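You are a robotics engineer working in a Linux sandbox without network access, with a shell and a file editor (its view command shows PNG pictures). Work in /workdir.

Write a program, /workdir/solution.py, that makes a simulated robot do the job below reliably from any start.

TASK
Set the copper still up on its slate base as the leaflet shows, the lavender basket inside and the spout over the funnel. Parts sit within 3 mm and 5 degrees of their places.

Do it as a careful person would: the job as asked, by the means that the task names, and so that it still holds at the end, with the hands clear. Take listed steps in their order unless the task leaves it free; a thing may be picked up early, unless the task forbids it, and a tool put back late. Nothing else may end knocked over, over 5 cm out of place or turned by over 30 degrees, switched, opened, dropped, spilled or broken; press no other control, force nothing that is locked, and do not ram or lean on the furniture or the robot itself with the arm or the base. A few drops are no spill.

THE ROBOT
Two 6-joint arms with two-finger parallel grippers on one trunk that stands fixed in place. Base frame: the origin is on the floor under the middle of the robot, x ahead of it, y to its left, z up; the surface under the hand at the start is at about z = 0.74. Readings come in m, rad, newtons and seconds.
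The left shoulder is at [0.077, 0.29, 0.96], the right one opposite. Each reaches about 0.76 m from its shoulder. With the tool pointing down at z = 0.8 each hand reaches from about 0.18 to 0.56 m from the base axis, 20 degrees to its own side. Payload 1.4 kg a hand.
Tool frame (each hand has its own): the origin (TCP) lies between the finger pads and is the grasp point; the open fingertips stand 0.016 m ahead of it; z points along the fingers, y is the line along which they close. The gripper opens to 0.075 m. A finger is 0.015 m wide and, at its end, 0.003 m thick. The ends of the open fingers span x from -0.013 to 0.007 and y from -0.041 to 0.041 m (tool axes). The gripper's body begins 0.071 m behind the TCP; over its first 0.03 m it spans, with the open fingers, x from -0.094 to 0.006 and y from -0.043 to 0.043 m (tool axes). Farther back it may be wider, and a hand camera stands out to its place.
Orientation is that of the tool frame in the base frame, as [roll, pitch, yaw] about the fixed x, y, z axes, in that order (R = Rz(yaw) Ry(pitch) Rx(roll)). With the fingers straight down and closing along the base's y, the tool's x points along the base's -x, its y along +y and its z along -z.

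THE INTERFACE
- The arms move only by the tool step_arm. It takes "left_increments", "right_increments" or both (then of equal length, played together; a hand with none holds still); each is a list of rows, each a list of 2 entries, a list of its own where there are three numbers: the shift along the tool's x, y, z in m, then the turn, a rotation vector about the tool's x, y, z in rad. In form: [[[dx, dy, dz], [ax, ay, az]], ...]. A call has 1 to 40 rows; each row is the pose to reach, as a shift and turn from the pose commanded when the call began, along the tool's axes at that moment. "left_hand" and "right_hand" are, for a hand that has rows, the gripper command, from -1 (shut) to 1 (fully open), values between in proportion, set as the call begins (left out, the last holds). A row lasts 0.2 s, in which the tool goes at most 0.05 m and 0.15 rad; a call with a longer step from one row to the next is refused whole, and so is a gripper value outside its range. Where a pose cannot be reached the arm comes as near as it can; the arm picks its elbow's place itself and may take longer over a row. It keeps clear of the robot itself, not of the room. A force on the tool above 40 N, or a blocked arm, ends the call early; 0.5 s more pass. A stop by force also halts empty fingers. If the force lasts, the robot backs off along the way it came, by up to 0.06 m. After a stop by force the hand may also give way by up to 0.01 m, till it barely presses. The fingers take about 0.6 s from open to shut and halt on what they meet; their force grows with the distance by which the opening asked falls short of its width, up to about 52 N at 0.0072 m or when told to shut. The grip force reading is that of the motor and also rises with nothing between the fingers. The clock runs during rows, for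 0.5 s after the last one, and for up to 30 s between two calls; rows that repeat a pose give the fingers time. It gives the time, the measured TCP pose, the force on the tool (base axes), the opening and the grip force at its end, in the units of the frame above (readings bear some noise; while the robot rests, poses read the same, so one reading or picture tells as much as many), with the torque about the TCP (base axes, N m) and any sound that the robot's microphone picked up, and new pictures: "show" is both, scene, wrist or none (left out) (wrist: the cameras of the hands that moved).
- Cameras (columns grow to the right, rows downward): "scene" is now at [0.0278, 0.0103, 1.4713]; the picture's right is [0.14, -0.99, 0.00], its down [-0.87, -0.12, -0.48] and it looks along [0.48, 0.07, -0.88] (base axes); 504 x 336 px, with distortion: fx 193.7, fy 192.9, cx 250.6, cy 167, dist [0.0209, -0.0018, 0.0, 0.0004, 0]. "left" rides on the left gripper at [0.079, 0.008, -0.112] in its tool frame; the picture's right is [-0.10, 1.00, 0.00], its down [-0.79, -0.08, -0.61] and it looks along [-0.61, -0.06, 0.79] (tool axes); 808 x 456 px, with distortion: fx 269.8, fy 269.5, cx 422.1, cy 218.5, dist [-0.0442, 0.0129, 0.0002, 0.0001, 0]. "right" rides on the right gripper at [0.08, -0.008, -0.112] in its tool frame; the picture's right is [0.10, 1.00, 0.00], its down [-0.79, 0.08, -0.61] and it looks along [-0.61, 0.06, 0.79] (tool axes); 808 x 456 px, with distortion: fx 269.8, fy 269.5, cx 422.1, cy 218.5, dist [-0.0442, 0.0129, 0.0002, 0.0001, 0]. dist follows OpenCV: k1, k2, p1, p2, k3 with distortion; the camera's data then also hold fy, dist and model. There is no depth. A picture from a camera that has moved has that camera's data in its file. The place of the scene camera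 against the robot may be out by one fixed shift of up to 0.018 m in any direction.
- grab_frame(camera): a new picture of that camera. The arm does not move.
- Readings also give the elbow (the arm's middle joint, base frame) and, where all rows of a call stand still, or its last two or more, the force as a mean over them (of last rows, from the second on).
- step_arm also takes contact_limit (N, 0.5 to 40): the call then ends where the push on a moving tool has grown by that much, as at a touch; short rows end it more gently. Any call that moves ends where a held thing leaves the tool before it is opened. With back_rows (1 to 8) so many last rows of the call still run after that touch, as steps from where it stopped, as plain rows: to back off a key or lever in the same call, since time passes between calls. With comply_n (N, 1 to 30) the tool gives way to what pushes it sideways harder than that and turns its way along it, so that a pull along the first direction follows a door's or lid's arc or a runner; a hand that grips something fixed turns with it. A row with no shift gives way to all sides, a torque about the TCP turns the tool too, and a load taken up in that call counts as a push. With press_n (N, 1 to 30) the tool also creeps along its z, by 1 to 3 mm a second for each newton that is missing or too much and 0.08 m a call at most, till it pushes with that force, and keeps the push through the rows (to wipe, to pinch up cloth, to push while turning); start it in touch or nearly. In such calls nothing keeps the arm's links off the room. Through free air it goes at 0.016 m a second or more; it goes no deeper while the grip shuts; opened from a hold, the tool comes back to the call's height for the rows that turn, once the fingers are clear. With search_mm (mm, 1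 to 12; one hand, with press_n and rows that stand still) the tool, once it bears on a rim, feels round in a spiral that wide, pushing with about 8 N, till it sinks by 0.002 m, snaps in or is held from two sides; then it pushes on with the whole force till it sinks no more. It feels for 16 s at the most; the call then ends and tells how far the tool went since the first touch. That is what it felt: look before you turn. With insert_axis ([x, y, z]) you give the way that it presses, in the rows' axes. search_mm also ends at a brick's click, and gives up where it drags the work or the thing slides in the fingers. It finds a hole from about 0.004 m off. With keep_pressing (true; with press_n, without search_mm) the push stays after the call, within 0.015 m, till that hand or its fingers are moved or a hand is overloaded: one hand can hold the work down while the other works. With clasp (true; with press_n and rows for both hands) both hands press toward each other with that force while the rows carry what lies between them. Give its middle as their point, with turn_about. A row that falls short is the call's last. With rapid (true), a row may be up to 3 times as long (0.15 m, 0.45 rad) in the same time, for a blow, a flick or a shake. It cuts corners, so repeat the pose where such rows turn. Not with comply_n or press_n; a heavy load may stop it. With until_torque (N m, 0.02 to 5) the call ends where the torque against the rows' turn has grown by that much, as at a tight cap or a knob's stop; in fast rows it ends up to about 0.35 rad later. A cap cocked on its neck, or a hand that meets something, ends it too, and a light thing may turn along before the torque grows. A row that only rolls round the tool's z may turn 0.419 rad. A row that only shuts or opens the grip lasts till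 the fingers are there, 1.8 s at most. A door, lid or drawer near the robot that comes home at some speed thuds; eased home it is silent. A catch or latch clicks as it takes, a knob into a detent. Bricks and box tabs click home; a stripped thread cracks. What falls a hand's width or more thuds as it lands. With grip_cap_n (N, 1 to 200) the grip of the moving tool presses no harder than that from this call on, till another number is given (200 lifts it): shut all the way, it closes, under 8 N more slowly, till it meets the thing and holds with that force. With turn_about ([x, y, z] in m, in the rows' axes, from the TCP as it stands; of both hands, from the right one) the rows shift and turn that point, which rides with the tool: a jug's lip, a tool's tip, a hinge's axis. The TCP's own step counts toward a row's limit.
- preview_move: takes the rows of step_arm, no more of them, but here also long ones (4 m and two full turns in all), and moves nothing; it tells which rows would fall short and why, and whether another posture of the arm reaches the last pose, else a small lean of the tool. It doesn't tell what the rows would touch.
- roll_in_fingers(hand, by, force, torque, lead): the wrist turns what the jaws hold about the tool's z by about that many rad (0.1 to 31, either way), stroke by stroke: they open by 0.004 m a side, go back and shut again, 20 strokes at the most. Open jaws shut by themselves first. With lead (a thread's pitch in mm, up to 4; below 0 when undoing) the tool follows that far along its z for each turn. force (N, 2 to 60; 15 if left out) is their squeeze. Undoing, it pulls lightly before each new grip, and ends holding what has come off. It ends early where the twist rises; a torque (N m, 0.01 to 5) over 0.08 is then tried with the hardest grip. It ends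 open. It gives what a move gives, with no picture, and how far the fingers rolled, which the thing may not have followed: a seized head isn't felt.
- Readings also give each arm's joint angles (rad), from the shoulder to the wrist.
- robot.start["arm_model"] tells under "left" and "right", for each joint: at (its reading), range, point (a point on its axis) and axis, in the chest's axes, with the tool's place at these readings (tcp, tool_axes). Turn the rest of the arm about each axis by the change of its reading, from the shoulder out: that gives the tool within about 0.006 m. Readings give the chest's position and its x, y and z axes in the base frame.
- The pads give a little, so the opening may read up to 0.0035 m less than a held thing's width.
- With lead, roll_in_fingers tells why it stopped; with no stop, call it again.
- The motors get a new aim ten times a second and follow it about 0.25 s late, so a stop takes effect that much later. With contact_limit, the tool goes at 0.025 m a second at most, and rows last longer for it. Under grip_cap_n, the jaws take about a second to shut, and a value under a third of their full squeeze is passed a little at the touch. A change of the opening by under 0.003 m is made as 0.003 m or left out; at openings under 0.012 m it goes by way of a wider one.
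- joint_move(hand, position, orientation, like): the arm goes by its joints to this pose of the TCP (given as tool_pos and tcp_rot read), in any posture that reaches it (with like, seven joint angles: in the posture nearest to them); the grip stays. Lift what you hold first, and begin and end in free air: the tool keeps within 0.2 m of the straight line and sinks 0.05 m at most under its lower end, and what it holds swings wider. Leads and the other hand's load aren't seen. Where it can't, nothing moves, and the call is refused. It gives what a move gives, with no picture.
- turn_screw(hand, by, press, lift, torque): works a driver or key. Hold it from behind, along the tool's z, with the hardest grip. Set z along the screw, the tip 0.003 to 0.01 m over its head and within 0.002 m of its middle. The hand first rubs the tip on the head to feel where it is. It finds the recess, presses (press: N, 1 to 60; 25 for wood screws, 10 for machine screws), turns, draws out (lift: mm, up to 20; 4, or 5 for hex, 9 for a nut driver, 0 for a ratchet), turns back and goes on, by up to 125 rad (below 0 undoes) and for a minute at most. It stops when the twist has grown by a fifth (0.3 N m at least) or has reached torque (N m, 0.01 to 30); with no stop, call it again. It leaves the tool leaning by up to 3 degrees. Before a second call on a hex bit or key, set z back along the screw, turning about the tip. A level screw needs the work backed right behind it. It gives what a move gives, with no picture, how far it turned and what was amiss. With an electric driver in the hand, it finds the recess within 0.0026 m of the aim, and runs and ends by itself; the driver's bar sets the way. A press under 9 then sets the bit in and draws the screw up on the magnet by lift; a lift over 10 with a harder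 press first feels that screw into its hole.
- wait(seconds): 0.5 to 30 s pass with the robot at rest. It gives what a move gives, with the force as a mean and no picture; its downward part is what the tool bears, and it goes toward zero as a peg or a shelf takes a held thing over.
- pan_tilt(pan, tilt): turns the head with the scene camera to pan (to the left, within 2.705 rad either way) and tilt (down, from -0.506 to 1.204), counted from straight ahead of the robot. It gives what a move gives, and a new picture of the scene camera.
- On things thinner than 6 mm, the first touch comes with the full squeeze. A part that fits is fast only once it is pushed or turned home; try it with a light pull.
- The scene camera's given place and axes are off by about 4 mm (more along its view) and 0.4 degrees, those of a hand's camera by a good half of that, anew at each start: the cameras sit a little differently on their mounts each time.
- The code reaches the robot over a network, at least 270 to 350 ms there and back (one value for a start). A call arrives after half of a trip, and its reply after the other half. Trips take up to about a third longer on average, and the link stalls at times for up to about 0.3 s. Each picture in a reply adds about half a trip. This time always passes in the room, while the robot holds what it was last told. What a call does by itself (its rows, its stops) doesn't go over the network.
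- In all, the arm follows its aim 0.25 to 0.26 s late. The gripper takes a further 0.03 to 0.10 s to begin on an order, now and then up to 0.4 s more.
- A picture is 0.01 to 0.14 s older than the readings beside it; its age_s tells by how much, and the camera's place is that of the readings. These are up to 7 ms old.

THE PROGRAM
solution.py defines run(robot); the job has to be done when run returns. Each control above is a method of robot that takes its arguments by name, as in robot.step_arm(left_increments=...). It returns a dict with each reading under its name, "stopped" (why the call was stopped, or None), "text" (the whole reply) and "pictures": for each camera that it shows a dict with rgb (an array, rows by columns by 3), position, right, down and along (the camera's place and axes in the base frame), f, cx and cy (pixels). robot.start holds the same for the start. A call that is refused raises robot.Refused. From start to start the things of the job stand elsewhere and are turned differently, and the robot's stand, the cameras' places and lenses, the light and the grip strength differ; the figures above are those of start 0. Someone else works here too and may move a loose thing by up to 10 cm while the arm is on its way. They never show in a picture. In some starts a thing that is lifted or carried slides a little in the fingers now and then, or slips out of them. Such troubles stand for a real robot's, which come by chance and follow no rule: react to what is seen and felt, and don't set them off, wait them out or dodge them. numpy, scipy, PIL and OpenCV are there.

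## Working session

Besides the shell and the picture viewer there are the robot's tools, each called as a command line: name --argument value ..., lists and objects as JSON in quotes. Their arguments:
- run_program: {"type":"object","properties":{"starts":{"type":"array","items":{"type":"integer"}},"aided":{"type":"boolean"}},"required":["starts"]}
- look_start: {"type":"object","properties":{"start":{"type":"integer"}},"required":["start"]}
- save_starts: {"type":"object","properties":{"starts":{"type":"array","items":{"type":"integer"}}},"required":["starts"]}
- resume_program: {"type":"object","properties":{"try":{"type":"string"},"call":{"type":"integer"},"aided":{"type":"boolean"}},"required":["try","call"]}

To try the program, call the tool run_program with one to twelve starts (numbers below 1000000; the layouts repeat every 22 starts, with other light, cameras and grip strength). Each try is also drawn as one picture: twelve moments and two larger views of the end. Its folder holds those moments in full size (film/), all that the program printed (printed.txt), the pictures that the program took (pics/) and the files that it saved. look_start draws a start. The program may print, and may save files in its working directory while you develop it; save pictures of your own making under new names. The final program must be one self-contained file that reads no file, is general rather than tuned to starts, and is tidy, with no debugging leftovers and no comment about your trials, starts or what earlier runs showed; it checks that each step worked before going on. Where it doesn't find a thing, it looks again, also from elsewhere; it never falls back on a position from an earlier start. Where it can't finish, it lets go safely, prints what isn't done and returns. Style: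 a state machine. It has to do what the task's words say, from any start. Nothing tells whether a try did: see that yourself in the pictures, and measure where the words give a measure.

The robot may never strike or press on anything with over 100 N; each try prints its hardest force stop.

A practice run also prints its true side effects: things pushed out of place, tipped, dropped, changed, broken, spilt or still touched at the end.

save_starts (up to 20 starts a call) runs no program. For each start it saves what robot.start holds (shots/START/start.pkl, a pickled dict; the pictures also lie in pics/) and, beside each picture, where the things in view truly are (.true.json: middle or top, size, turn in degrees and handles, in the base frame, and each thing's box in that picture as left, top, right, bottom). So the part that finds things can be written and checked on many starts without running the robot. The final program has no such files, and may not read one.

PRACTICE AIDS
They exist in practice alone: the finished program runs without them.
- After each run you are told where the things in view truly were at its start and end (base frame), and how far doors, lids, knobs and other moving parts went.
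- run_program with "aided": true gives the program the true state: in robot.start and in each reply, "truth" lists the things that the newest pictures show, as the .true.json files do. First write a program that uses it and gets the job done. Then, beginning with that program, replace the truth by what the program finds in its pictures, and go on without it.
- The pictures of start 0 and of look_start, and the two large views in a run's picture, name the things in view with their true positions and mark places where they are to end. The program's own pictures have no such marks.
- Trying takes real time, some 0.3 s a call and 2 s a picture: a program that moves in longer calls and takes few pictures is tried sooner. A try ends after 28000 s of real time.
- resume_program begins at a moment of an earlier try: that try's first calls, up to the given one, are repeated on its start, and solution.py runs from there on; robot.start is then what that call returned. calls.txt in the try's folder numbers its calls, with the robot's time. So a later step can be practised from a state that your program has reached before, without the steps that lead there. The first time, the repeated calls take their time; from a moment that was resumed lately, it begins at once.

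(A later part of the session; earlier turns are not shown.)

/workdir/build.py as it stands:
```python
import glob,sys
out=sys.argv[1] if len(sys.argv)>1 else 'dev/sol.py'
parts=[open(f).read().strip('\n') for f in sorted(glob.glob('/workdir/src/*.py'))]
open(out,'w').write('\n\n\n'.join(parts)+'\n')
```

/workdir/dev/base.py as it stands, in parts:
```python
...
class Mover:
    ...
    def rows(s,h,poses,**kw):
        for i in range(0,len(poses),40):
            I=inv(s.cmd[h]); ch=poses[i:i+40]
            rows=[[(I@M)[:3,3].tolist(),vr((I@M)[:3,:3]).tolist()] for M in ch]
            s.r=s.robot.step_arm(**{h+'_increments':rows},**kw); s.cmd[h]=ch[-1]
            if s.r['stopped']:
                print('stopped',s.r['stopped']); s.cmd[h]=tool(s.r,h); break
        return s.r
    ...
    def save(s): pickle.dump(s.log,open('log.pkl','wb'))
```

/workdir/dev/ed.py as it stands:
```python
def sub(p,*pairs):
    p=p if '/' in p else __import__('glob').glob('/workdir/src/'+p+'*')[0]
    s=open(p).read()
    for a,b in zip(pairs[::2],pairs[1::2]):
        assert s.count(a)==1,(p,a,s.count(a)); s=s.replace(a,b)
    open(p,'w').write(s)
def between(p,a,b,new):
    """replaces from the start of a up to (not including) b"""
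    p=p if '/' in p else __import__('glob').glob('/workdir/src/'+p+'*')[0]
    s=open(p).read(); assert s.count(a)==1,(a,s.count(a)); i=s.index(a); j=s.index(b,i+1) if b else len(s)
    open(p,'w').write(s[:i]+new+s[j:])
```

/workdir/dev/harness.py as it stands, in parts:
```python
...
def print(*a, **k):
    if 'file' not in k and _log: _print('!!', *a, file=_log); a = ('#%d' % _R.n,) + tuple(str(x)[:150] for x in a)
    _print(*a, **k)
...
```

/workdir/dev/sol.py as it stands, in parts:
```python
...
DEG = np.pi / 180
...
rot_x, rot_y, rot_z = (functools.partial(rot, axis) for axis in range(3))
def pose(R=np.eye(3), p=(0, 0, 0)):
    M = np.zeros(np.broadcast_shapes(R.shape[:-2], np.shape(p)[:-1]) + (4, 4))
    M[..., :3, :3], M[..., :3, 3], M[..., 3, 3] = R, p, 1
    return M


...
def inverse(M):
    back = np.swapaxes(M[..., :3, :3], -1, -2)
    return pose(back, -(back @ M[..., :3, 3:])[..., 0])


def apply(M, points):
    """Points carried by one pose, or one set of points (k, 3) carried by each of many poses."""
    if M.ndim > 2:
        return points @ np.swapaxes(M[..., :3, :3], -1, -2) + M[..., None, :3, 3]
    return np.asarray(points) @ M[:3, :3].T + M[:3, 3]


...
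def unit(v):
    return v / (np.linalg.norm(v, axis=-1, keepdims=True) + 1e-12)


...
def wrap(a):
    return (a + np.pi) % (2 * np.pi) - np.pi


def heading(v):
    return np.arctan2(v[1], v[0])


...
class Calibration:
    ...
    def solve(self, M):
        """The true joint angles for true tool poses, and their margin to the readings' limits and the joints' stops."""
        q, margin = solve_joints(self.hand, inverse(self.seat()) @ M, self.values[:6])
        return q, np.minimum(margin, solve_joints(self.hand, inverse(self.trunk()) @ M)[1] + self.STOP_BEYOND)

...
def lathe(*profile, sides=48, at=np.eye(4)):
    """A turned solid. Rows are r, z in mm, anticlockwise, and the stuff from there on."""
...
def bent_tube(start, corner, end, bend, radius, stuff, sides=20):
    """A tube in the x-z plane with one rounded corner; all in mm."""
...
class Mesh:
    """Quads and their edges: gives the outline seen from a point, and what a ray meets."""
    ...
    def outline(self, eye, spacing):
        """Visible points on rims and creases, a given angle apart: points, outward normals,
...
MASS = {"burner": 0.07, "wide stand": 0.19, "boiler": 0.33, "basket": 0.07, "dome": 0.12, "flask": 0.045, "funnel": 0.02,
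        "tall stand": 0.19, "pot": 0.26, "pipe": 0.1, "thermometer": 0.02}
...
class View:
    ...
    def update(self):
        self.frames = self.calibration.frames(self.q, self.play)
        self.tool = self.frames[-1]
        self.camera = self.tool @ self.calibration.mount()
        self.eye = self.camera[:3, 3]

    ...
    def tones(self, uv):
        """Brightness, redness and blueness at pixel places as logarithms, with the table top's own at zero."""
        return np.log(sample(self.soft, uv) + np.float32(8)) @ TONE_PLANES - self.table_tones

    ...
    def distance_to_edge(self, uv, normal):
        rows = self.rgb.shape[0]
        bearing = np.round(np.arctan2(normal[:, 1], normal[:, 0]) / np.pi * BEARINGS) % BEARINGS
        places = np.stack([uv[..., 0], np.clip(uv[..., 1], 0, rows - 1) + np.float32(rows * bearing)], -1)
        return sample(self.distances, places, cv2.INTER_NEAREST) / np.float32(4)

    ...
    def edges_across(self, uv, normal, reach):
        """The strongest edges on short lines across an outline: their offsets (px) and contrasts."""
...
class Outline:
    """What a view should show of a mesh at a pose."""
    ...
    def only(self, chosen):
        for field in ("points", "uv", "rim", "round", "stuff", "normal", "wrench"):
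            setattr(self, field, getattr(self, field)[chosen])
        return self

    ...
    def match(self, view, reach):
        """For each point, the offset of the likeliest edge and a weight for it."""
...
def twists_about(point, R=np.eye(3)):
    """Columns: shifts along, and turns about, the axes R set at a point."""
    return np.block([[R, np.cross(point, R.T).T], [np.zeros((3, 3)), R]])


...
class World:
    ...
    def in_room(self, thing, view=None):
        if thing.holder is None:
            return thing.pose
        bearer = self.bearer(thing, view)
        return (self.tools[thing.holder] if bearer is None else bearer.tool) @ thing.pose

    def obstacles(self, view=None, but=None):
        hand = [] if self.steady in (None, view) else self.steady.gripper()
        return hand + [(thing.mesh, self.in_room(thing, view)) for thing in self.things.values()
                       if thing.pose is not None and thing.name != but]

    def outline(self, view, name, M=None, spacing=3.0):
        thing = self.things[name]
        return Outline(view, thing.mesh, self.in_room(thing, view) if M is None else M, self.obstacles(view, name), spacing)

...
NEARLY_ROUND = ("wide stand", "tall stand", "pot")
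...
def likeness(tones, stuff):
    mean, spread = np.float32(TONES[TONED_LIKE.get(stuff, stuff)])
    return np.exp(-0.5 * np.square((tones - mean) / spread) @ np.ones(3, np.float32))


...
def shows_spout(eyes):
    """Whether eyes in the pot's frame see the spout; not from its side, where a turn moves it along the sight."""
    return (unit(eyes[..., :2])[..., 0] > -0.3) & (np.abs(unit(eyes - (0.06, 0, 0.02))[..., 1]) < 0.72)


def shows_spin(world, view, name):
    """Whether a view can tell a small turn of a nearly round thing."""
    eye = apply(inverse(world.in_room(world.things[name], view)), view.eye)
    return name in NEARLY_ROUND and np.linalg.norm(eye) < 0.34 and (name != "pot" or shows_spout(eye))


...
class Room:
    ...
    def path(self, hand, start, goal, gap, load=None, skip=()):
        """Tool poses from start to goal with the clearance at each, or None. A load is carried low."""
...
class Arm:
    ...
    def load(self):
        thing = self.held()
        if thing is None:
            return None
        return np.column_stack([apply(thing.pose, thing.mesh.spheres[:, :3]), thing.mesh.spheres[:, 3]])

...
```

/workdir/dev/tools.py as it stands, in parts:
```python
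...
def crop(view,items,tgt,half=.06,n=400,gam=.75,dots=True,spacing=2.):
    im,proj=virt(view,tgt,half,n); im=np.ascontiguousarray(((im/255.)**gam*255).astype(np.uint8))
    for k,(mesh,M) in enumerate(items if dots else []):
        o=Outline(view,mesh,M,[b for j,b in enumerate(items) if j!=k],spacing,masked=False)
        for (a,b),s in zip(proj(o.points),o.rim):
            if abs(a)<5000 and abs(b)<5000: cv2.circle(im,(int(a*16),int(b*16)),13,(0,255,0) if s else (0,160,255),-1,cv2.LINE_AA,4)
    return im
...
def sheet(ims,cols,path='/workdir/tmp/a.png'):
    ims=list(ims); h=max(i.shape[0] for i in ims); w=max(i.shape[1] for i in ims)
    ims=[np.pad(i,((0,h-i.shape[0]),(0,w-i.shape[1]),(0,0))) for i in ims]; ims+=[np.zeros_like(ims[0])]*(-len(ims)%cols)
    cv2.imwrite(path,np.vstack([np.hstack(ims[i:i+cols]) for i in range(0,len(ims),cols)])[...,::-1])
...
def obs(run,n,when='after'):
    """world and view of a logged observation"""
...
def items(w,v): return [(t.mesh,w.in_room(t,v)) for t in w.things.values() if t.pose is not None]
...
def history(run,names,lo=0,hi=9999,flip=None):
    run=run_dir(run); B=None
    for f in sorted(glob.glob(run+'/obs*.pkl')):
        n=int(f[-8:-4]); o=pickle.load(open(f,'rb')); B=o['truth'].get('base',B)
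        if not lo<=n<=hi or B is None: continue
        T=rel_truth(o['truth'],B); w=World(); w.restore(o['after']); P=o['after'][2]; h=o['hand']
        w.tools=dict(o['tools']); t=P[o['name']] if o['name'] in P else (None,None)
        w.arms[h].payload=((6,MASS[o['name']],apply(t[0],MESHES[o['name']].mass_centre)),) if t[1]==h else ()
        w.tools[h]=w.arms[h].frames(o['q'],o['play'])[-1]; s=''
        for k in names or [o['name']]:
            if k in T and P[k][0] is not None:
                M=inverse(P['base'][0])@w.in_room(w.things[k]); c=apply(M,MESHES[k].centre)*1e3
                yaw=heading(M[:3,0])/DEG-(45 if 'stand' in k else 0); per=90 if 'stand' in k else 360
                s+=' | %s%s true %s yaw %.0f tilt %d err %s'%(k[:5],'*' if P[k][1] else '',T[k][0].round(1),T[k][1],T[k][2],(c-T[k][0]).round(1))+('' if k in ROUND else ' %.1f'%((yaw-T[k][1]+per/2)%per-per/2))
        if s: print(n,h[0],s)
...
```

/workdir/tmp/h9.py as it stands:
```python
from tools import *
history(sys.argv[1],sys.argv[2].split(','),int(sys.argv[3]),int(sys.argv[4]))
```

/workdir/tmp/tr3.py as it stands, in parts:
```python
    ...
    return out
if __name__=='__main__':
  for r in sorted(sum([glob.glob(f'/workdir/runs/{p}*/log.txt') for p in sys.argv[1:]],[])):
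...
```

```bash
cd /workdir && ./lg 027_start106 | grep "^thermo" | cut -c1-1500; ./py tmp/h9.py 027_start106 thermometer 0 340
```

```text
thermometer #316 left seat cost 1.8 lean 48/60; #317 therm 0.08/59 d0.0 ['thermometer'] ; !! thermometer: things are not as they were; #320  ['thermometer'] ; #321  ['thermometer'] ; #322  ['thermometer'] ; #323  ['thermometer'] ; #325  ['thermometer'] ; #326  ['thermometer'] ; #327  ['thermometer'] ; #328  ['thermometer'] ; #330  ['thermometer'] ; #331  ['thermometer'] ; #332  ['thermometer'] ; #333  ['thermometer'] ; FAR #335 4.7; #335  ['thermometer'] ; #336  ['thermometer'] ; !! thermometer: the thermometer is nowhere to be seen; #340  ['thermometer'] ; #341 pot 0.45/20 d0.1 ['thermometer'] ; #342  ['thermometer'] ; #344  ['thermometer'] ; #345  ['thermometer'] ; #346  ['thermometer'] ; #347  ['thermometer'] ; #349  ['thermometer'] ; #350  ['thermometer'] ; #351  ['thermometer'] ; #352  ['thermometer'] ; #354  ['thermometer'] ; #355  ['thermometer'] ; #356  ['thermometer'] ; !! thermometer: the thermometer is nowhere to be seen; #359  ['thermometer'] ; FAR #361 6.0; #361  ['thermometer'] ; #362  ['thermometer'] ; #364  ['thermometer'] ; #365 wide  0.56/34 d0.1 ['thermometer'] ; #366  ['thermometer'] ; #368  ['thermometer'] ; #369  ['thermometer'] ; #370  ['thermometer'] ; #371  ['thermometer'] ; #372  ['thermometer'] ; FAR #373 4.2; #373  ['thermometer'] ; #374  ['thermometer'] ; #375  ['thermometer'] ; !! thermometer: the thermometer is nowhere to be seen; #378  ['thermometer'] ; #379  ['thermometer'] ; #380  ['thermometer'] ; #381  ['thermometer'] ; #382  ['thermometer'
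24 l  | therm true [-282.1  -41.     9. ] yaw -37 tilt 96 err [504.7  73.3  15.1]
26 l  | therm true [-282.1  -41.     9. ] yaw -37 tilt 96 err [505.2  73.2  15.2]
32 l  | therm true [-282.1  -41.     9. ] yaw -37 tilt 96 err [505.2  73.2  15.2]
37 l  | therm true [-282.1  -41.     9. ] yaw -37 tilt 96 err [505.2  73.3  15.2]
44 l  | therm true [-282.1  -41.     9. ] yaw -37 tilt 96 err [505.2  73.4  15.1]
46 r  | therm true [-282.1  -41.     9. ] yaw -37 tilt 96 err [505.2  73.4  15.2]
47 r  | therm true [-282.1  -41.     9. ] yaw -37 tilt 96 err [505.1  73.4  15.2]
52 r  | therm true [-282.1  -41.     9. ] yaw -37 tilt 96 err [505.1  73.4  15.1]
59 r  | therm true [-282.1  -41.     9. ] yaw -37 tilt 96 err [504.9  73.7  15.2]
61 l  | therm true [-282.1  -41.     9. ] yaw -37 tilt 96 err [505.   73.7  15.2]
62 l  | therm true [-282.1  -41.     9. ] yaw -37 tilt 96 err [505.   73.7  15.2]
66 l  | therm true [-282.1  -41.     9. ] yaw -37 tilt 96 err [505.1  73.6  15.2]
72 l  | therm true [-282.1  -41.     9. ] yaw -37 tilt 96 err [505.   73.6  15.2]
79 l  | therm true [-282.1  -41.     9. ] yaw -37 tilt 96 err [505.1  73.5  15.2]
80 l  | therm true [-282.1  -41.     9. ] yaw -37 tilt 96 err [505.1  73.5  15.2]
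81 l  | therm true [-282.1  -41.     9. ] yaw -37 tilt 96 err [505.1  73.5  15.2]
88 l  | therm true [-282.1  -41.     9. ] yaw -37 tilt 96 err [505.1  73.5  15.1]
95 l  | therm true [-282.1  -41.     9. ] yaw -37 tilt 96 err [505.   73.4  15. ]
101 l  | therm true [-282.1  -41.     9. ] yaw -37 tilt 96 err [504.8  73.5  15. ]
102 l  | therm true [-282.1  -41.     9. ] yaw -37 tilt 96 err [504.8  73.5  15.1]
103 l  | therm true [-282.1  -41.     9. ] yaw -37 tilt 96 err [504.7  73.4  15.1]
108 l  | therm true [-282.1  -41.     9. ] yaw -37 tilt 96 err [504.7  73.5  15.1]
119 l  | therm true [-282.1  -41.     9. ] yaw -37 tilt 96 err [504.8  73.6  15.1]
126 l  | therm true [-282.1  -41.     9. ] yaw -37 tilt 96 err [504.7  73.5  15.1]
128 l  | therm true [-282.1  -41.     9. ] yaw -37 tilt 96 err [504.7  73.5  15.1]
130 l  | therm true [-282.1  -41.     9. ] yaw -37 tilt 96 err [504.7  73.6  15.1]
136 l  | therm true [-282.1  -41.     9. ] yaw -37 tilt 96 err [504.7  73.5  15.1]
145 l  | therm true [-282.1  -41.     9. ] yaw -37 tilt 96 err [504.7  73.5  15.1]
150 l  | therm true [-282.1  -41.     9. ] yaw -37 tilt 96 err [504.7  73.5  15.1]
152 r  | therm true [-282.1  -41.     9. ] yaw -37 tilt 96 err [504.8  73.4  15.2]
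153 r  | therm true [-282.1  -41.     9. ] yaw -37 tilt 96 err [504.8  73.3  15.2]
158 r  | therm true [-282.1  -41.     9. ] yaw -37 tilt 96 err [504.9  73.1  15.2]
166 r  | therm true [-282.1  -41.     9. ] yaw -37 tilt 96 err [505.   72.9  15.2]
174 r  | therm true [-282.1  -41.     9. ] yaw -37 tilt 96 err [505.   73.1  15.3]
177 l  | therm true [-282.1  -41.     9. ] yaw -37 tilt 96 err [504.9  73.   15.3]
178 l  | therm true [-282.1  -41.     9. ] yaw -37 tilt 96 err [504.9  73.1  15.3]
185 l  | therm true [-282.1  -41.     9. ] yaw -37 tilt 96 err [504.9  72.9  15.3]
193 l  | therm true [-282.1  -41.     9. ] yaw -37 tilt 96 err [504.9  72.8  15.3]
199 l  | therm true [-282.1  -41.     9. ] yaw -37 tilt 96 err [504.9  72.7  15.3]
201 r  | therm true [-282.1  -41.     9. ] yaw -37 tilt 96 err [504.9  72.7  15.3]
202 r  | therm true [-282.1  -41.     9. ] yaw -37 tilt 96 err [505.   72.6  15.3]
209 r  | therm true [-282.1  -41.     9. ] yaw -37 tilt 96 err [505.   72.6  15.4]
217 r  | therm true [-282.1  -41.     9. ] yaw -37 tilt 96 err [504.9  72.8  15.4]
225 r  | therm true [-282.1  -41.     9. ] yaw -37 tilt 96 err [504.8  73.   15.4]
226 r  | therm true [-282.1  -41.     9. ] yaw -37 tilt 96 err [504.8  73.   15.4]
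227 r  | therm true [-282.1  -41.     9. ] yaw -37 tilt 96 err [504.8  73.   15.4]
232 r  | therm true [-282.1  -41.     9. ] yaw -37 tilt 96 err [505.   73.1  15.5]
234 r  | therm true [-282.1  -41.     9. ] yaw -37 tilt 96 err [505.1  73.1  15.5]
244 r  | therm true [-282.1  -41.     9. ] yaw -37 tilt 96 err [505.   73.1  15.5]
251 r  | therm true [-282.1  -41.     9. ] yaw -37 tilt 96 err [505.1  73.2  15.6]
254 l  | therm true [-282.1  -41.     9. ] yaw -37 tilt 96 err [505.1  73.3  15.6]
255 l  | therm true [-282.1  -41.     9. ] yaw -37 tilt 96 err [505.2  73.2  15.6]
256 l  | therm true [-282.1  -41.     9. ] yaw -37 tilt 96 err [505.4  73.1  15.6]
259 l  | therm true [-282.1  -41.     9. ] yaw -37 tilt 96 err [505.3  73.1  15.6]
260 l  | therm true [-282.1  -41.     9. ] yaw -37 tilt 96 err [505.4  73.1  15.5]
264 l  | therm true [-282.1  -41.     9. ] yaw -37 tilt 96 err [505.3  73.1  15.5]
271 l  | therm true [-282.1  -41.     9. ] yaw -37 tilt 96 err [505.3  73.1  15.5]
277 l  | therm true [-282.1  -41.     9. ] yaw -37 tilt 96 err [505.3  73.1  15.6]
278 l  | therm true [-282.1  -41.     9. ] yaw -37 tilt 96 err [505.6  72.9  15.6]
280 r  | therm true [-282.1  -41.     9. ] yaw -37 tilt 96 err [505.6  72.8  15.6]
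281 r  | therm true [-282.1  -41.     9. ] yaw -37 tilt 96 err [505.6  72.8  15.7]
287 r  | therm true [-282.1  -41.     9. ] yaw -37 tilt 96 err [505.6  72.8  15.7]
294 r  | therm true [-282.1  -41.     9. ] yaw -37 tilt 96 err [505.5  72.9  15.7]
296 l  | therm true [-282.1  -41.     9. ] yaw -37 tilt 96 err [505.6  73.1  15.6]
297 l  | therm true [-282.1  -41.     9. ] yaw -37 tilt 96 err [505.6  73.1  15.6]
301 l  | therm true [-282.1  -41.     9. ] yaw -37 tilt 96 err [505.5  73.1  15.6]
302 r  | therm true [-282.1  -41.     9. ] yaw -37 tilt 96 err [505.5  73.1  15.6]
309 l  | therm true [-282.1  -41.     9. ] yaw -37 tilt 96 err [505.4  73.1  15.6]
316 l  | therm true [-282.1  -41.     9. ] yaw -37 tilt 96 err [505.3  73.1  15.6]
317 l  | therm true [-282.1  -41.     9. ] yaw -37 tilt 96 err [505.2  73.2  15.7]
```

```bash
cd /workdir && cat > tmp/z4.py <<'EOF'
from tools import *
run=sys.argv[1]; ims=[]
for n in map(int,sys.argv[2:]):
    w,v=obs(run,n); t=w.things['pot']; M=w.in_room(t,v); tgt=apply(M,(.062,0,.017)); e=apply(inverse(M),v.eye)
    print(n,'eye in pot frame',e*1e3,'shows',shows_spin(w,v,'pot'))
    ims+=[crop(v,items(w,v),tgt,.035,300,dots=d,spacing=1.5) for d in (False,True)]
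sheet(ims,4)
EOF
./py tmp/z4.py 027_start114 190 191 205 212 255 256
```

```text
190 eye in pot frame [ -57.32 -118.38  116.13] shows False
191 eye in pot frame [-104.92  147.14  208.81] shows False
205 eye in pot frame [ -55.93 -122.9   253.86] shows False
212 eye in pot frame [  -4.35 -113.77  155.93] shows True
255 eye in pot frame [-113.06 -187.29  161.01] shows False
256 eye in pot frame [ -25.55 -124.47  104.81] shows True
```

View /workdir/tmp/a.png

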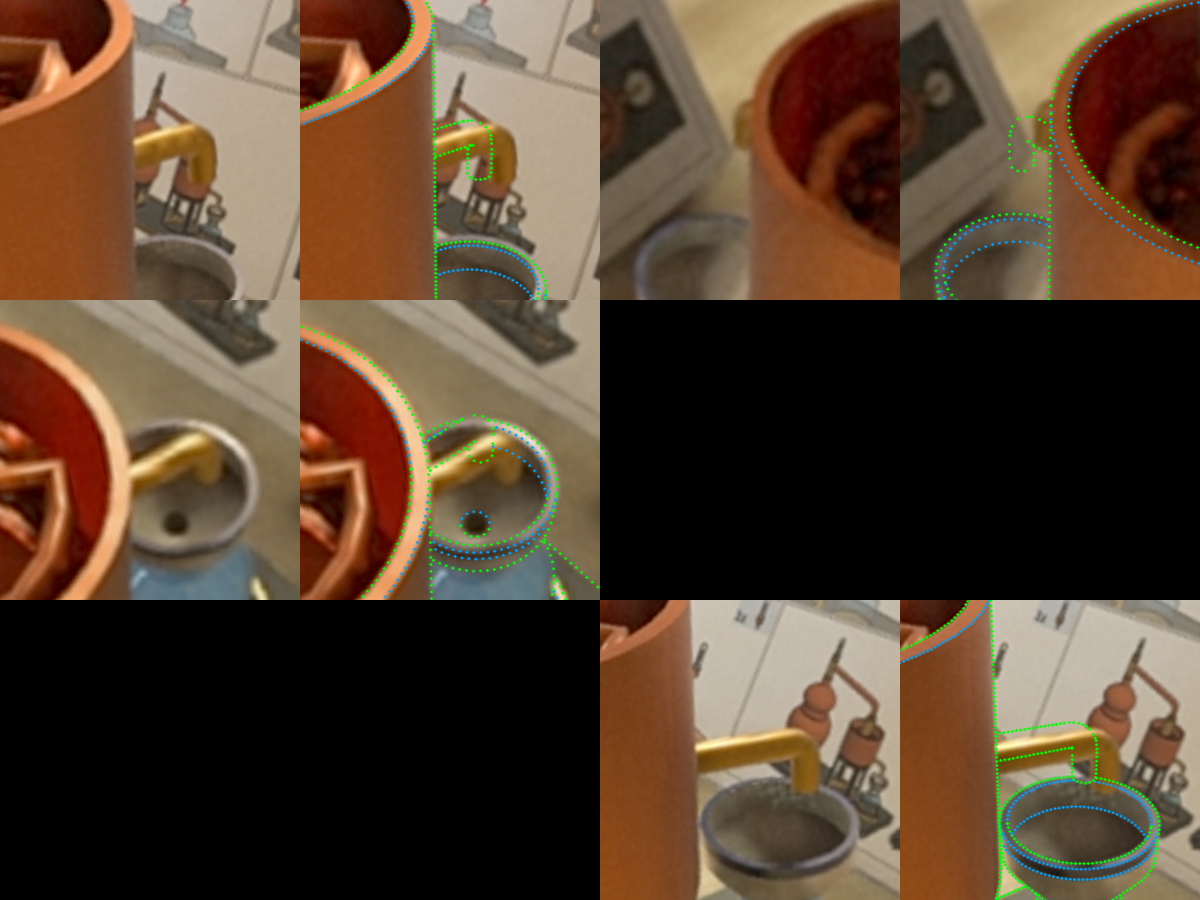

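```bash
cd /workdir && cat > tmp/sp1.py <<'EOF'
from tools import *
SP=np.arange(-18,18.1,1.5)*DEG
def one(run):
    R=[]; B=None; r=os.path.basename(run); lastkey=None
    for f in sorted(glob.glob(run+'/obs*.pkl')):
        n=int(f[-8:-4]); o=pickle.load(open(f,'rb')); B=o['truth'].get('base',B); T=o['truth'].get('pot')
        if T is None or B is None or o['after'][2]['pot'][0] is None or T['tilt']>3: continue
        M0,holder=o['after'][2]['pot']
        if holder not in (None,o['hand']) and holder not in o['tools']: continue
        if holder is None and M0[2,3]<.8 and o['name']!='pot': continue
        w,v=obs(r,n); t=w.things['pot']
        if holder==v.hand:
            w.arms[holder].payload=((6,MASS['pot'],apply(t.pose,t.mesh.mass_centre)),); v.update(); w.tools[holder]=v.tool
        M=w.in_room(t,v)
        if np.linalg.norm(apply(M,t.mesh.centre)-T['centre'])>.015: continue
        err=wrap(heading(M[:3,0])-heading(w.things['base'].pose[:3,0])-(T['yaw']-B['yaw'])*DEG)
        M=M@pose(rot_z(-err)); e=apply(inverse(M),v.eye); rows=[]
        for s in SP:
            ol=w.outline(v,'pot',M@pose(rot_z(s)),2.0); ol.only(~ol.round)
            if not len(ol): rows.append(np.zeros((0,6))); continue
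            wi,be=(likeness(v.tones(ol.uv+k*ol.normal),'brass') for k in (-1.5,2))
            gain=ol.wrench@twists_about(M[:3,3],M[:3,:3])[:,5]*DEG
            off,con=v.edges_across(ol.uv,ol.normal,2); on=((np.abs(off)<1)&(con>.07)).any(1)
            rows.append(np.c_[v.distance_to_edge(ol.uv,ol.normal),wi,be,gain,on,ol.rim])
        if max(map(len,rows))>0: R.append(dict(run=r,n=n,eye=e,err=err/DEG,rows=rows,held=holder,name=o['name'],hand=v.hand,gate=bool(np.linalg.norm(e)<.34 and shows_spout(e))))
    return R
if __name__=='__main__':
    from multiprocessing import Pool
    with Pool(2) as p: R=sum(p.map(one,sorted(glob.glob('/workdir/runs/02[3-7]_*'))),[])
    pickle.dump(R,open('/workdir/tmp/sp1.pkl','wb')); print(len(R))
EOF
time ./py tmp/sp1.py
```

```text
661
real	2m56.254s
user	5m28.103s
sys	0m5.021s
```

```bash
cd /workdir && cat > tmp/sp2.py <<'EOF'
from tools import *
R=pickle.load(open('/workdir/tmp/sp1.pkl','rb')); SP=np.arange(-18,18.1,1.5)
def merit(a,c=.4): return (1/(1+(a[:,0]/1.5)**2)-c+a[:,1]-a[:,2]).sum()
S=[]
for r in R:
    m=np.array([merit(a) for a in r['rows']]); k=m.argmax(); a=r['rows'][12]; b=r['rows'][k]
    far=m[np.abs(SP-SP[k])>=4.4].max()
    S.append((SP[k],m[k],m[k]-far,len(b),np.sqrt((b[:,3]**2).mean()) if len(b) else 0,m[k]/max(len(b),1),r['gate'],np.linalg.norm(r['eye']),r['err'],m[k]-m[12]))
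S=np.array(S); np.save('/workdir/tmp/sp2.npy',S)
def rep(name,sel): 
    e=np.abs(S[sel,0]); print('%-28s n %3d  >1.6: %3d  >3.1: %3d  >4.6: %3d'%(name,sel.sum(),(e>1.6).sum(),(e>3.1).sum(),(e>4.6).sum()))
rep('gate&>3',(S[:,6]>0)&(S[:,1]>3)); rep('nogate&>3',(S[:,6]==0)&(S[:,1]>3))
for lo,hi in((0,2),(2,4),(4,6),(6,9),(9,14),(14,20),(20,99)): rep('margin %g-%g'%(lo,hi),(S[:,2]>=lo)&(S[:,2]<hi))
for lo,hi in((0,.3),(.3,.5),(.5,.7),(.7,1),(1,1.5),(1.5,9)): rep('gain %g-%g, margin>4'%(lo,hi),(S[:,4]>=lo)&(S[:,4]<hi)&(S[:,2]>4))
for lo,hi in((-1,.2),(.2,.4),(.4,.6),(.6,.8),(.8,9)): rep('mean %g-%g, margin>4'%(lo,hi),(S[:,5]>=lo)&(S[:,5]<hi)&(S[:,2]>4))
print('bad with margin>4:')
for r,s in zip(R,S):
    if s[2]>4 and abs(s[0])>3.1: print(r['run'],r['n'],(r['eye']*1e3).round(),s.round(1))
print('114'); 
for r,s in zip(R,S):
    if r['run']=='027_start114' and r['n']>185: print(r['n'],(r['eye']*1e3).round(),s.round(1))
EOF
./py tmp/sp2.py
```

```text
gate&>3                      n 361  >1.6:  11  >3.1:   0  >4.6:   0
nogate&>3                    n 208  >1.6:  63  >3.1:  37  >4.6:  31
margin 0-2                   n 122  >1.6:  83  >3.1:  76  >4.6:  68
margin 2-4                   n  30  >1.6:   9  >3.1:   5  >4.6:   5
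margin 4-6                   n  30  >1.6:   2  >3.1:   1  >4.6:   1
margin 6-9                   n  27  >1.6:   7  >3.1:   5  >4.6:   5
margin 9-14                  n  54  >1.6:   9  >3.1:   5  >4.6:   3
margin 14-20                 n  69  >1.6:   6  >3.1:   3  >4.6:   2
margin 20-99                 n 329  >1.6:  22  >3.1:   2  >4.6:   0
gain 0-0.3, margin>4         n   8  >1.6:   5  >3.1:   4  >4.6:   4
gain 0.3-0.5, margin>4       n  20  >1.6:   7  >3.1:   6  >4.6:   5
gain 0.5-0.7, margin>4       n  40  >1.6:  14  >3.1:   4  >4.6:   1
gain 0.7-1, margin>4         n  85  >1.6:  10  >3.1:   1  >4.6:   0
gain 1-1.5, margin>4         n 268  >1.6:   3  >3.1:   0  >4.6:   0
gain 1.5-9, margin>4         n  88  >1.6:   7  >3.1:   1  >4.6:   1
mean -1-0.2, margin>4        n  11  >1.6:   2  >3.1:   1  >4.6:   1
mean 0.2-0.4, margin>4       n  36  >1.6:   6  >3.1:   1  >4.6:   1
mean 0.4-0.6, margin>4       n 105  >1.6:  10  >3.1:   4  >4.6:   3
mean 0.6-0.8, margin>4       n 159  >1.6:  10  >3.1:   6  >4.6:   3
mean 0.8-9, margin>4         n 198  >1.6:  18  >3.1:   4  >4.6:   3
bad with margin>4:
023_start46 195 [ 95. 210.  61.] [-9.  39.9  7.7 54.   0.2  0.7  0.   0.2 -0.4 28. ]
023_start50 230 [ 147. -170.   64.] [ 7.5 32.6 13.  60.   0.4  0.5  0.   0.2 14.8 24. ]
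023_start52 207 [ 117. -191.   61.] [ 4.5 47.2 10.5 60.   0.3  0.8  0.   0.2  0.5 20.7]
023_start52 209 [  47. -236.  104.] [ 6.  51.2 14.3 47.   0.3  1.1  0.   0.3  1.5 27.5]
023_start62 246 [128. 182.  61.] [-7.5 41.3  9.  59.   0.4  0.7  0.   0.2 -3.5 25.8]
024_start85 192 [  -6. -336.  195.] [ 6.  24.   8.3 29.   0.3  0.8  0.   0.4 -0.4 14.6]
025_start65 226 [  60. -169.   89.] [ 4.5 59.  40.6 65.   0.6  0.9  0.   0.2  1.5 42.9]
025_start83 234 [ -74. -230.  144.] [ 4.5 19.7 10.9 29.   0.9  0.7  0.   0.3  1.  10.9]
026_start94 443 [ -7. 105.  73.] [-6.   5.7  5.8 62.   2.   0.1  0.   0.1 -0.2  5.8]
027_start106 379 [ 61. 146. -13.] [ 6.  39.4 13.7 91.   0.4  0.4  0.   0.2 -1.  18. ]
027_start106 397 [ 52. 167.  -4.] [ 9.  50.7  7.3 82.   0.2  0.6  0.   0.2 -1.  24.4]
027_start106 424 [ 31. 153. -12.] [ 4.5 47.4 20.  83.   0.6  0.6  0.   0.2 -1.  20. ]
027_start106 426 [74. 85. 26.] [-10.5  41.2  18.7 113.    0.5   0.4   0.    0.1  -1.   40.4]
027_start106 428 [ 66. 211.  12.] [10.5 30.5  6.9 60.   0.2  0.5  0.   0.2 -1.  11.6]
027_start106 460 [ 36. 267.   2.] [18.  46.7  8.  53.   0.2  0.9  0.   0.3 -1.  16.7]
027_start109 205 [  57. -169.   86.] [ 4.5 41.6 19.4 64.   0.6  0.7  0.   0.2  1.7 29.7]
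114
190 [ -44. -124.  116.] [ 0.  22.8 20.4 40.   1.1  0.6  0.   0.2  6.1  0. ]
191 [-120.  135.  209.] [0.  4.9 4.9 8.  0.8 0.6 0.  0.3 6.  0. ]
199 [ -44. -124.  116.] [ 1.5 19.2 15.5 39.   1.1  0.5  0.   0.2  6.4  0.4]
204 [ -72. -186.  201.] [ 0.  25.1 23.3 30.   0.8  0.8  0.   0.3  7.1  0. ]
205 [ -40. -129.  254.] [-1.5 14.9 11.9 29.   0.9  0.5  1.   0.3  7.2  4. ]
206 [ -46. -290.  133.] [ 1.5 25.5 16.5 34.   0.5  0.8  0.   0.3  7.1  4.9]
207 [ -44. -288.   64.] [10.5 12.5  0.8 29.   0.6  0.4  0.   0.3  7.1  0.8]
256 [ -10. -127.  105.] [ 1.5 34.  31.6 59.   0.9  0.6  0.   0.2  7.2  1.1]
```

```bash
cd /workdir && grep -n "def bent_tube" -A22 src/20*; cat > tmp/z5.py <<'EOF'
from tools import *
R={(r['run'],r['n']):r for r in pickle.load(open('/workdir/tmp/sp1.pkl','rb'))}; ims=[]
for run,n in (('025_start65',226),('027_start106',424),('027_start106',426),('023_start52',207),('027_start109',205),('023_start62',246)):
    w,v=obs(run,n); t=w.things['pot']; t.pose=t.pose@pose(rot_z(-R[run,n]['err']*DEG)); M=w.in_room(t,v); tgt=apply(M,(.056,0,.017))
    ims+=[crop(v,items(w,v),tgt,.028,300,dots=d,spacing=1.5) for d in (False,True)]
sheet(ims,4)
EOF
./py tmp/z5.py
```

```text
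26:def bent_tube(start, corner, end, bend, radius, stuff, sides=20):
27-    """A tube in the x-z plane with one rounded corner; all in mm."""
28-    start, corner, end = (np.array([x, 0, z], float) for x, z in (start, corner, end))
29-    a, b = corner + bend * unit(start - corner), corner + bend * unit(end - corner)
30-    t = np.linspace(0, 1, 5)[:, None]
31-    path = np.vstack([start, (1 - t) ** 2 * a + 2 * t * (1 - t) * corner + t * t * b, end])
32-    step = unit(np.diff(path, axis=0))
33-    across = np.cross(Y, unit(np.vstack([step[:1], step[:-1] + step[1:], step[-1:]])))
34-    angle = np.arange(sides)[:, None] * 2 * np.pi / sides
35-    return loft(path[:, None] + radius * (across[:, None] * np.cos(angle) + Y * np.sin(angle)), stuff)
36-
37-
38-class Field:
39-    """Tells the distance from any points to the nearest of a fixed set."""
40-
41-    def __init__(self, points, cell, border):
42-        self.points, self.cell, self.low = np.float32(points), cell, np.float32(points.min(0) - border)
43-        index = np.full(np.ceil((points.max(0) + border - self.low) / cell).astype(int) + 1, -1, np.int32)
44-        index[tuple(np.round((points - self.low) / cell).astype(int).T)] = np.arange(len(points))
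45-        self.nearest = index[tuple(ndimage.distance_transform_edt(index < 0, return_distances=False, return_indices=True))]
46-
47-    def __call__(self, points):
48-        at = np.clip(((points - self.low) / self.cell + 0.5).astype(int), 0, np.array(self.nearest.shape) - 1)
```

View /workdir/tmp/a.png

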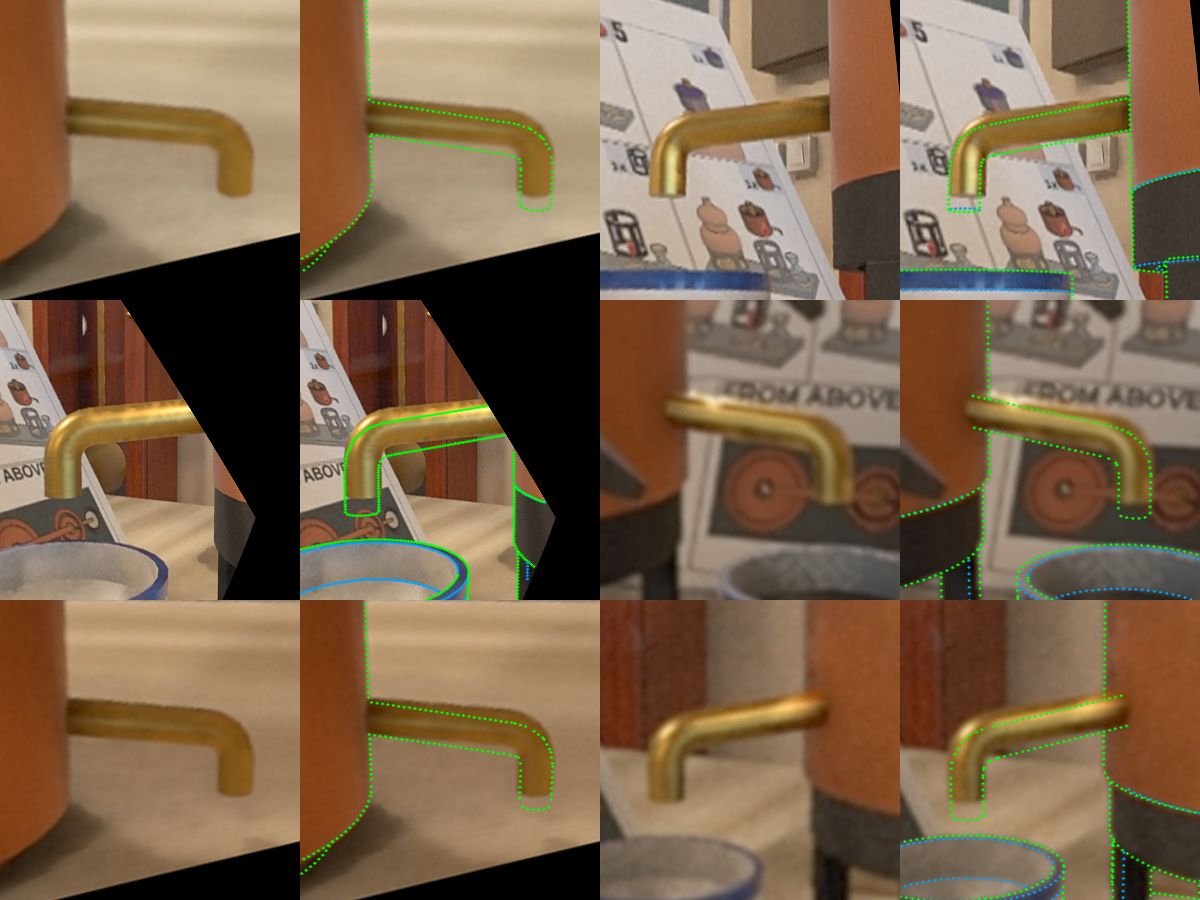

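```bash
cd /workdir && cat > tmp/sp3.py <<'EOF'
from tools import *
import sol
R=pickle.load(open('/workdir/tmp/sp1.pkl','rb')); rng=np.random.default_rng(0)
R=[r for r in R if abs(r['err'])<1.3 and len(r['rows'][12])>50 and np.linalg.norm(r['eye']-(.06,0,.02))<.22]
el=np.array([unit(r['eye']-(.06,0,.02))[2] for r in R]); print(len(R),np.percentile(el,(0,10,50,90)))
R=[R[k] for k in np.argsort(el)[np.r_[np.arange(0,45),np.arange(45,len(R),6)]]]
D=[]
for r in R:
    w,v=obs(r['run'],r['n']); t=w.things['pot']
    if t.holder==v.hand: w.arms[v.hand].payload=((6,MASS['pot'],apply(t.pose,t.mesh.mass_centre)),); v.update(); w.tools[v.hand]=v.tool
    v.distances=v.soft=None
    D.append((v,w.in_room(t,v)@pose(rot_z(-r['err']*DEG*.5)),w.obstacles(v,'pot')))
body=Mesh(lathe((0, 0, "copper"), (34, 0), (34, 8), (41, 8), (41, 65.8), (0, 65.8)))
def tube(p): return Mesh(bent_tube((40,p[0]),(p[1],p[2]),(p[1],p[3]),p[4],p[5],'brass',12))
p=np.array([24.3,72.3,20.6,9,6,3.2])
for it in range(8):
    m=tube(p); ms=[tube(p+.3*e) for e in np.eye(6)]; A=[];b=[];W=[]
    for v,M,obst in D:
        o=Outline(v,m,M,obst+[(body,M)],2.0); o.only(o.rim)
        if len(o)<10: continue
        off,wt=o.match(v,3 if it<3 else 2); L=apply(inverse(M),o.points)
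        # displacement of the nearest mesh corner per parameter
        k=cKDTree(m.quads.reshape(-1,3)).query(L,4); wgt=1/(k[0]+2e-4); wgt/=wgt.sum(1,keepdims=True)
        J=[]
        for mm in ms:
            d=(mm.quads-m.quads).reshape(-1,3)/.3
            # on the long straight piece interpolate along x
            dd=(d[k[1]]*wgt[...,None]).sum(1); J.append(((dd@M[:3,:3].T)*o.wrench[:,:3]).sum(1))
        J=np.array(J).T; s=np.clip((L[:,0]*1e3-40)/(p[1]-p[4]-40),0,1); st=L[:,0]*1e3<p[1]-p[4]-1
        up_=o.wrench[:,:3]@M[:3,2]*1e-3; J[st]=0; J[st,0]=((1-s)*up_)[st]; J[st,2]=(s*up_)[st]; J[st,5]=np.linalg.norm(o.wrench[st,:3],axis=1)*1e-3
        A.append(J); b.append(off); W.append(wt/wt.sum()*min(wt.sum(),30))
    A,b,W=np.vstack(A),np.concatenate(b),np.concatenate(W)
    step=np.linalg.solve(A.T*W@A+np.eye(6)*3,A.T*W@b); p+=step
    print(it,p,'rms %.2f'%np.sqrt((W*b*b).sum()/W.sum()),W.sum().round())
EOF
time ./py tmp/sp3.py
```

```text
134 [-0.25  0.2   0.7   0.86]
0 [24.13 72.22 20.6   8.86  5.78  3.23] rms 0.72 1707.0
1 [23.99 72.15 20.6   8.81  5.63  3.25] rms 0.70 1717.0
2 [23.89 72.1  20.61  8.78  5.54  3.28] rms 0.67 1717.0
3 [23.85 72.07 20.6   8.78  5.52  3.29] rms 0.52 1593.0
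4 [23.81 72.05 20.6   8.78  5.51  3.31] rms 0.52 1593.0
5 [23.77 72.04 20.61  8.78  5.52  3.31] rms 0.52 1591.0
6 [23.74 72.03 20.62  8.77  5.55  3.32] rms 0.52 1591.0
7 [23.71 72.02 20.63  8.78  5.58  3.32] rms 0.51 1593.0
real	0m13.074s
user	0m11.678s
sys	0m1.536s
```

```bash
cd /workdir && ./py -c "
from ed import *
sub('30','bent_tube((40, 23.5), (72.3, 18.5), (72.3, 6), 5, 3, \"brass\", 12)','bent_tube((40, 23.7), (72, 20.6), (72, 8.8), 5.6, 3.3, \"brass\", 12)')" ; python build.py; sed -i "s/M@pose(rot_z(s)),2.0)/M@pose(rot_z(s)))/" tmp/sp1.py; ./py tmp/sp1.py; sed -i 's/s\[2\]>4 and/s[2]>3 and/' tmp/sp2.py; ./py tmp/sp2.py
```

```text
659
gate&>3                      n 364  >1.6:   3  >3.1:   1  >4.6:   0
nogate&>3                    n 200  >1.6:  22  >3.1:  11  >4.6:   7
margin 0-2                   n 117  >1.6:  80  >3.1:  71  >4.6:  64
margin 2-4                   n  31  >1.6:   4  >3.1:   2  >4.6:   2
margin 4-6                   n  25  >1.6:   3  >3.1:   1  >4.6:   0
margin 6-9                   n  35  >1.6:   0  >3.1:   0  >4.6:   0
margin 9-14                  n  73  >1.6:   1  >3.1:   0  >4.6:   0
margin 14-20                 n 120  >1.6:   0  >3.1:   0  >4.6:   0
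margin 20-99                 n 258  >1.6:   3  >3.1:   0  >4.6:   0
gain 0-0.3, margin>4         n   5  >1.6:   1  >3.1:   0  >4.6:   0
gain 0.3-0.5, margin>4       n  18  >1.6:   2  >3.1:   0  >4.6:   0
gain 0.5-0.7, margin>4       n  39  >1.6:   1  >3.1:   0  >4.6:   0
gain 0.7-1, margin>4         n  85  >1.6:   0  >3.1:   0  >4.6:   0
gain 1-1.5, margin>4         n 268  >1.6:   3  >3.1:   1  >4.6:   0
gain 1.5-9, margin>4         n  96  >1.6:   0  >3.1:   0  >4.6:   0
mean -1-0.2, margin>4        n   0  >1.6:   0  >3.1:   0  >4.6:   0
mean 0.2-0.4, margin>4       n  13  >1.6:   0  >3.1:   0  >4.6:   0
mean 0.4-0.6, margin>4       n  68  >1.6:   1  >3.1:   1  >4.6:   0
mean 0.6-0.8, margin>4       n 118  >1.6:   2  >3.1:   0  >4.6:   0
mean 0.8-9, margin>4         n 312  >1.6:   4  >3.1:   0  >4.6:   0
bad with margin>4:
023_start50 227 [  99. -201.   46.] [ 6.  25.5  3.2 38.   0.2  0.7  0.   0.2 14.   7.9]
025_start78 240 [ 27. -68. 218.] [ 4.5 16.1  4.8 31.   1.2  0.5  1.   0.2 -0.5  4.8]
114
190 [ -44. -124.  116.] [ 0.  20.9 19.2 27.   1.1  0.8  0.   0.2  6.1  0. ]
191 [-120.  135.  209.] [0.  6.2 6.2 7.  0.8 0.9 0.  0.3 6.  0. ]
199 [ -44. -124.  116.] [ 0.  25.3 24.2 26.   1.1  1.   0.   0.2  6.4  0. ]
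204 [ -72. -186.  201.] [-1.5 17.9 14.5 20.   0.7  0.9  0.   0.3  7.1  3.3]
205 [ -40. -129.  254.] [-1.5 10.7  7.  20.   0.8  0.5  1.   0.3  7.2  0.3]
206 [ -46. -290.  133.] [ 0.  23.2 15.9 24.   0.5  1.   0.   0.3  7.1  0. ]
207 [ -44. -288.   64.] [ 1.5 18.8 13.1 20.   0.5  0.9  0.   0.3  7.1  0.2]
256 [ -10. -127.  105.] [ 0.  37.  34.1 39.   0.9  0.9  0.   0.2  7.2  0. ]
```

```bash
cd /workdir && cat > tmp/sp4.py <<'EOF'
from tools import *
SP=np.arange(-30,30.1,1.5)*DEG
def one(run):
    R=[]; B=None; r=os.path.basename(run)
    for f in sorted(glob.glob(run+'/obs*.pkl')):
        n=int(f[-8:-4]); o=pickle.load(open(f,'rb')); B=o['truth'].get('base',B); name=o['name']; T=o['truth'].get(name)
        if name not in NEARLY_ROUND or T is None or B is None or o['after'][2][name][0] is None or T['tilt']>9: continue
        M0,holder=o['after'][2][name]
        w,v=obs(r,n); t=w.things[name]
        if holder==v.hand:
            w.arms[holder].payload=((6,MASS[name],apply(t.pose,t.mesh.mass_centre)),); v.update(); w.tools[holder]=v.tool
        M=w.in_room(t,v)
        if np.linalg.norm(apply(M,t.mesh.centre)-T['centre'])>.015: continue
        per=360 if name=='pot' else 90
        err=((heading(M[:3,0])-heading(w.things['base'].pose[:3,0]))/DEG-(T['yaw']-B['yaw'])-45*(name!='pot')+per/2)%per-per/2
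        M=M@pose(rot_z(-err*DEG)); e=apply(inverse(M),v.eye); m=[]
        for s in SP:
            ol=w.outline(v,name,M@pose(rot_z(s))); ol.only(~ol.round)
            if not len(ol): m.append(0); continue
            wi,be=(likeness(v.tones(ol.uv+k*ol.normal),ol.stuff[0]) for k in (-1.5,2))
            m.append((1/(1+(v.distance_to_edge(ol.uv,ol.normal)/1.5)**2)-.4+wi-be).sum())
        R.append(dict(run=r,n=n,name=name,d=np.linalg.norm(e),err=err,m=np.array(m)))
    return R
if __name__=='__main__':
    from multiprocessing import Pool
    with Pool(2) as p: R=sum(p.map(one,sorted(glob.glob('/workdir/runs/02[4-7]_*'))),[])
    pickle.dump(R,open('/workdir/tmp/sp4.pkl','wb'))
    for kind in ('stand','pot'):
        S=[]
        for r in R:
            if kind in r['name']:
                m=r['m']; k=m.argmax(); S.append((SP[k]/DEG,m[k],m[k]-max(m[np.abs(SP-SP[k])>=4.4*DEG].max(),0),r['d'],r['err']))
        S=np.array(S); print(kind,len(S),'estimate errors >3:',(np.abs(S[:,4])>3).sum())
        for nm,sel in [('old',(S[:,1]>3)&(S[:,3]<.34))]+[('margin %g-%g'%(a,b),(S[:,2]>=a)&(S[:,2]<b)) for a,b in((-9,2),(2,4),(4,5),(5,7),(7,10),(10,999))]:
            e=np.abs(S[sel,0]); print('  %-16s n %3d  >1.6: %3d  >3.1: %3d  >4.6: %3d'%(nm,sel.sum(),(e>1.6).sum(),(e>3.1).sum(),(e>4.6).sum()))
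EOF
time ./py tmp/sp4.py
```

```text
stand 336 estimate errors >3: 0
  old              n 336  >1.6:   0  >3.1:   0  >4.6:   0
  margin -9-2      n   0  >1.6:   0  >3.1:   0  >4.6:   0
  margin 2-4       n   0  >1.6:   0  >3.1:   0  >4.6:   0
  margin 4-5       n   0  >1.6:   0  >3.1:   0  >4.6:   0
  margin 5-7       n   1  >1.6:   0  >3.1:   0  >4.6:   0
  margin 7-10      n   2  >1.6:   0  >3.1:   0  >4.6:   0
  margin 10-999    n 333  >1.6:   0  >3.1:   0  >4.6:   0
pot 298 estimate errors >3: 19
  old              n 287  >1.6:   0  >3.1:   0  >4.6:   0
  margin -9-2      n   8  >1.6:   6  >3.1:   6  >4.6:   6
  margin 2-4       n   4  >1.6:   0  >3.1:   0  >4.6:   0
  margin 4-5       n   4  >1.6:   0  >3.1:   0  >4.6:   0
  margin 5-7       n  11  >1.6:   0  >3.1:   0  >4.6:   0
  margin 7-10      n  15  >1.6:   0  >3.1:   0  >4.6:   0
  margin 10-999    n 256  >1.6:   0  >3.1:   0  >4.6:   0
real	2m4.705s
user	3m56.421s
sys	0m3.638s
```

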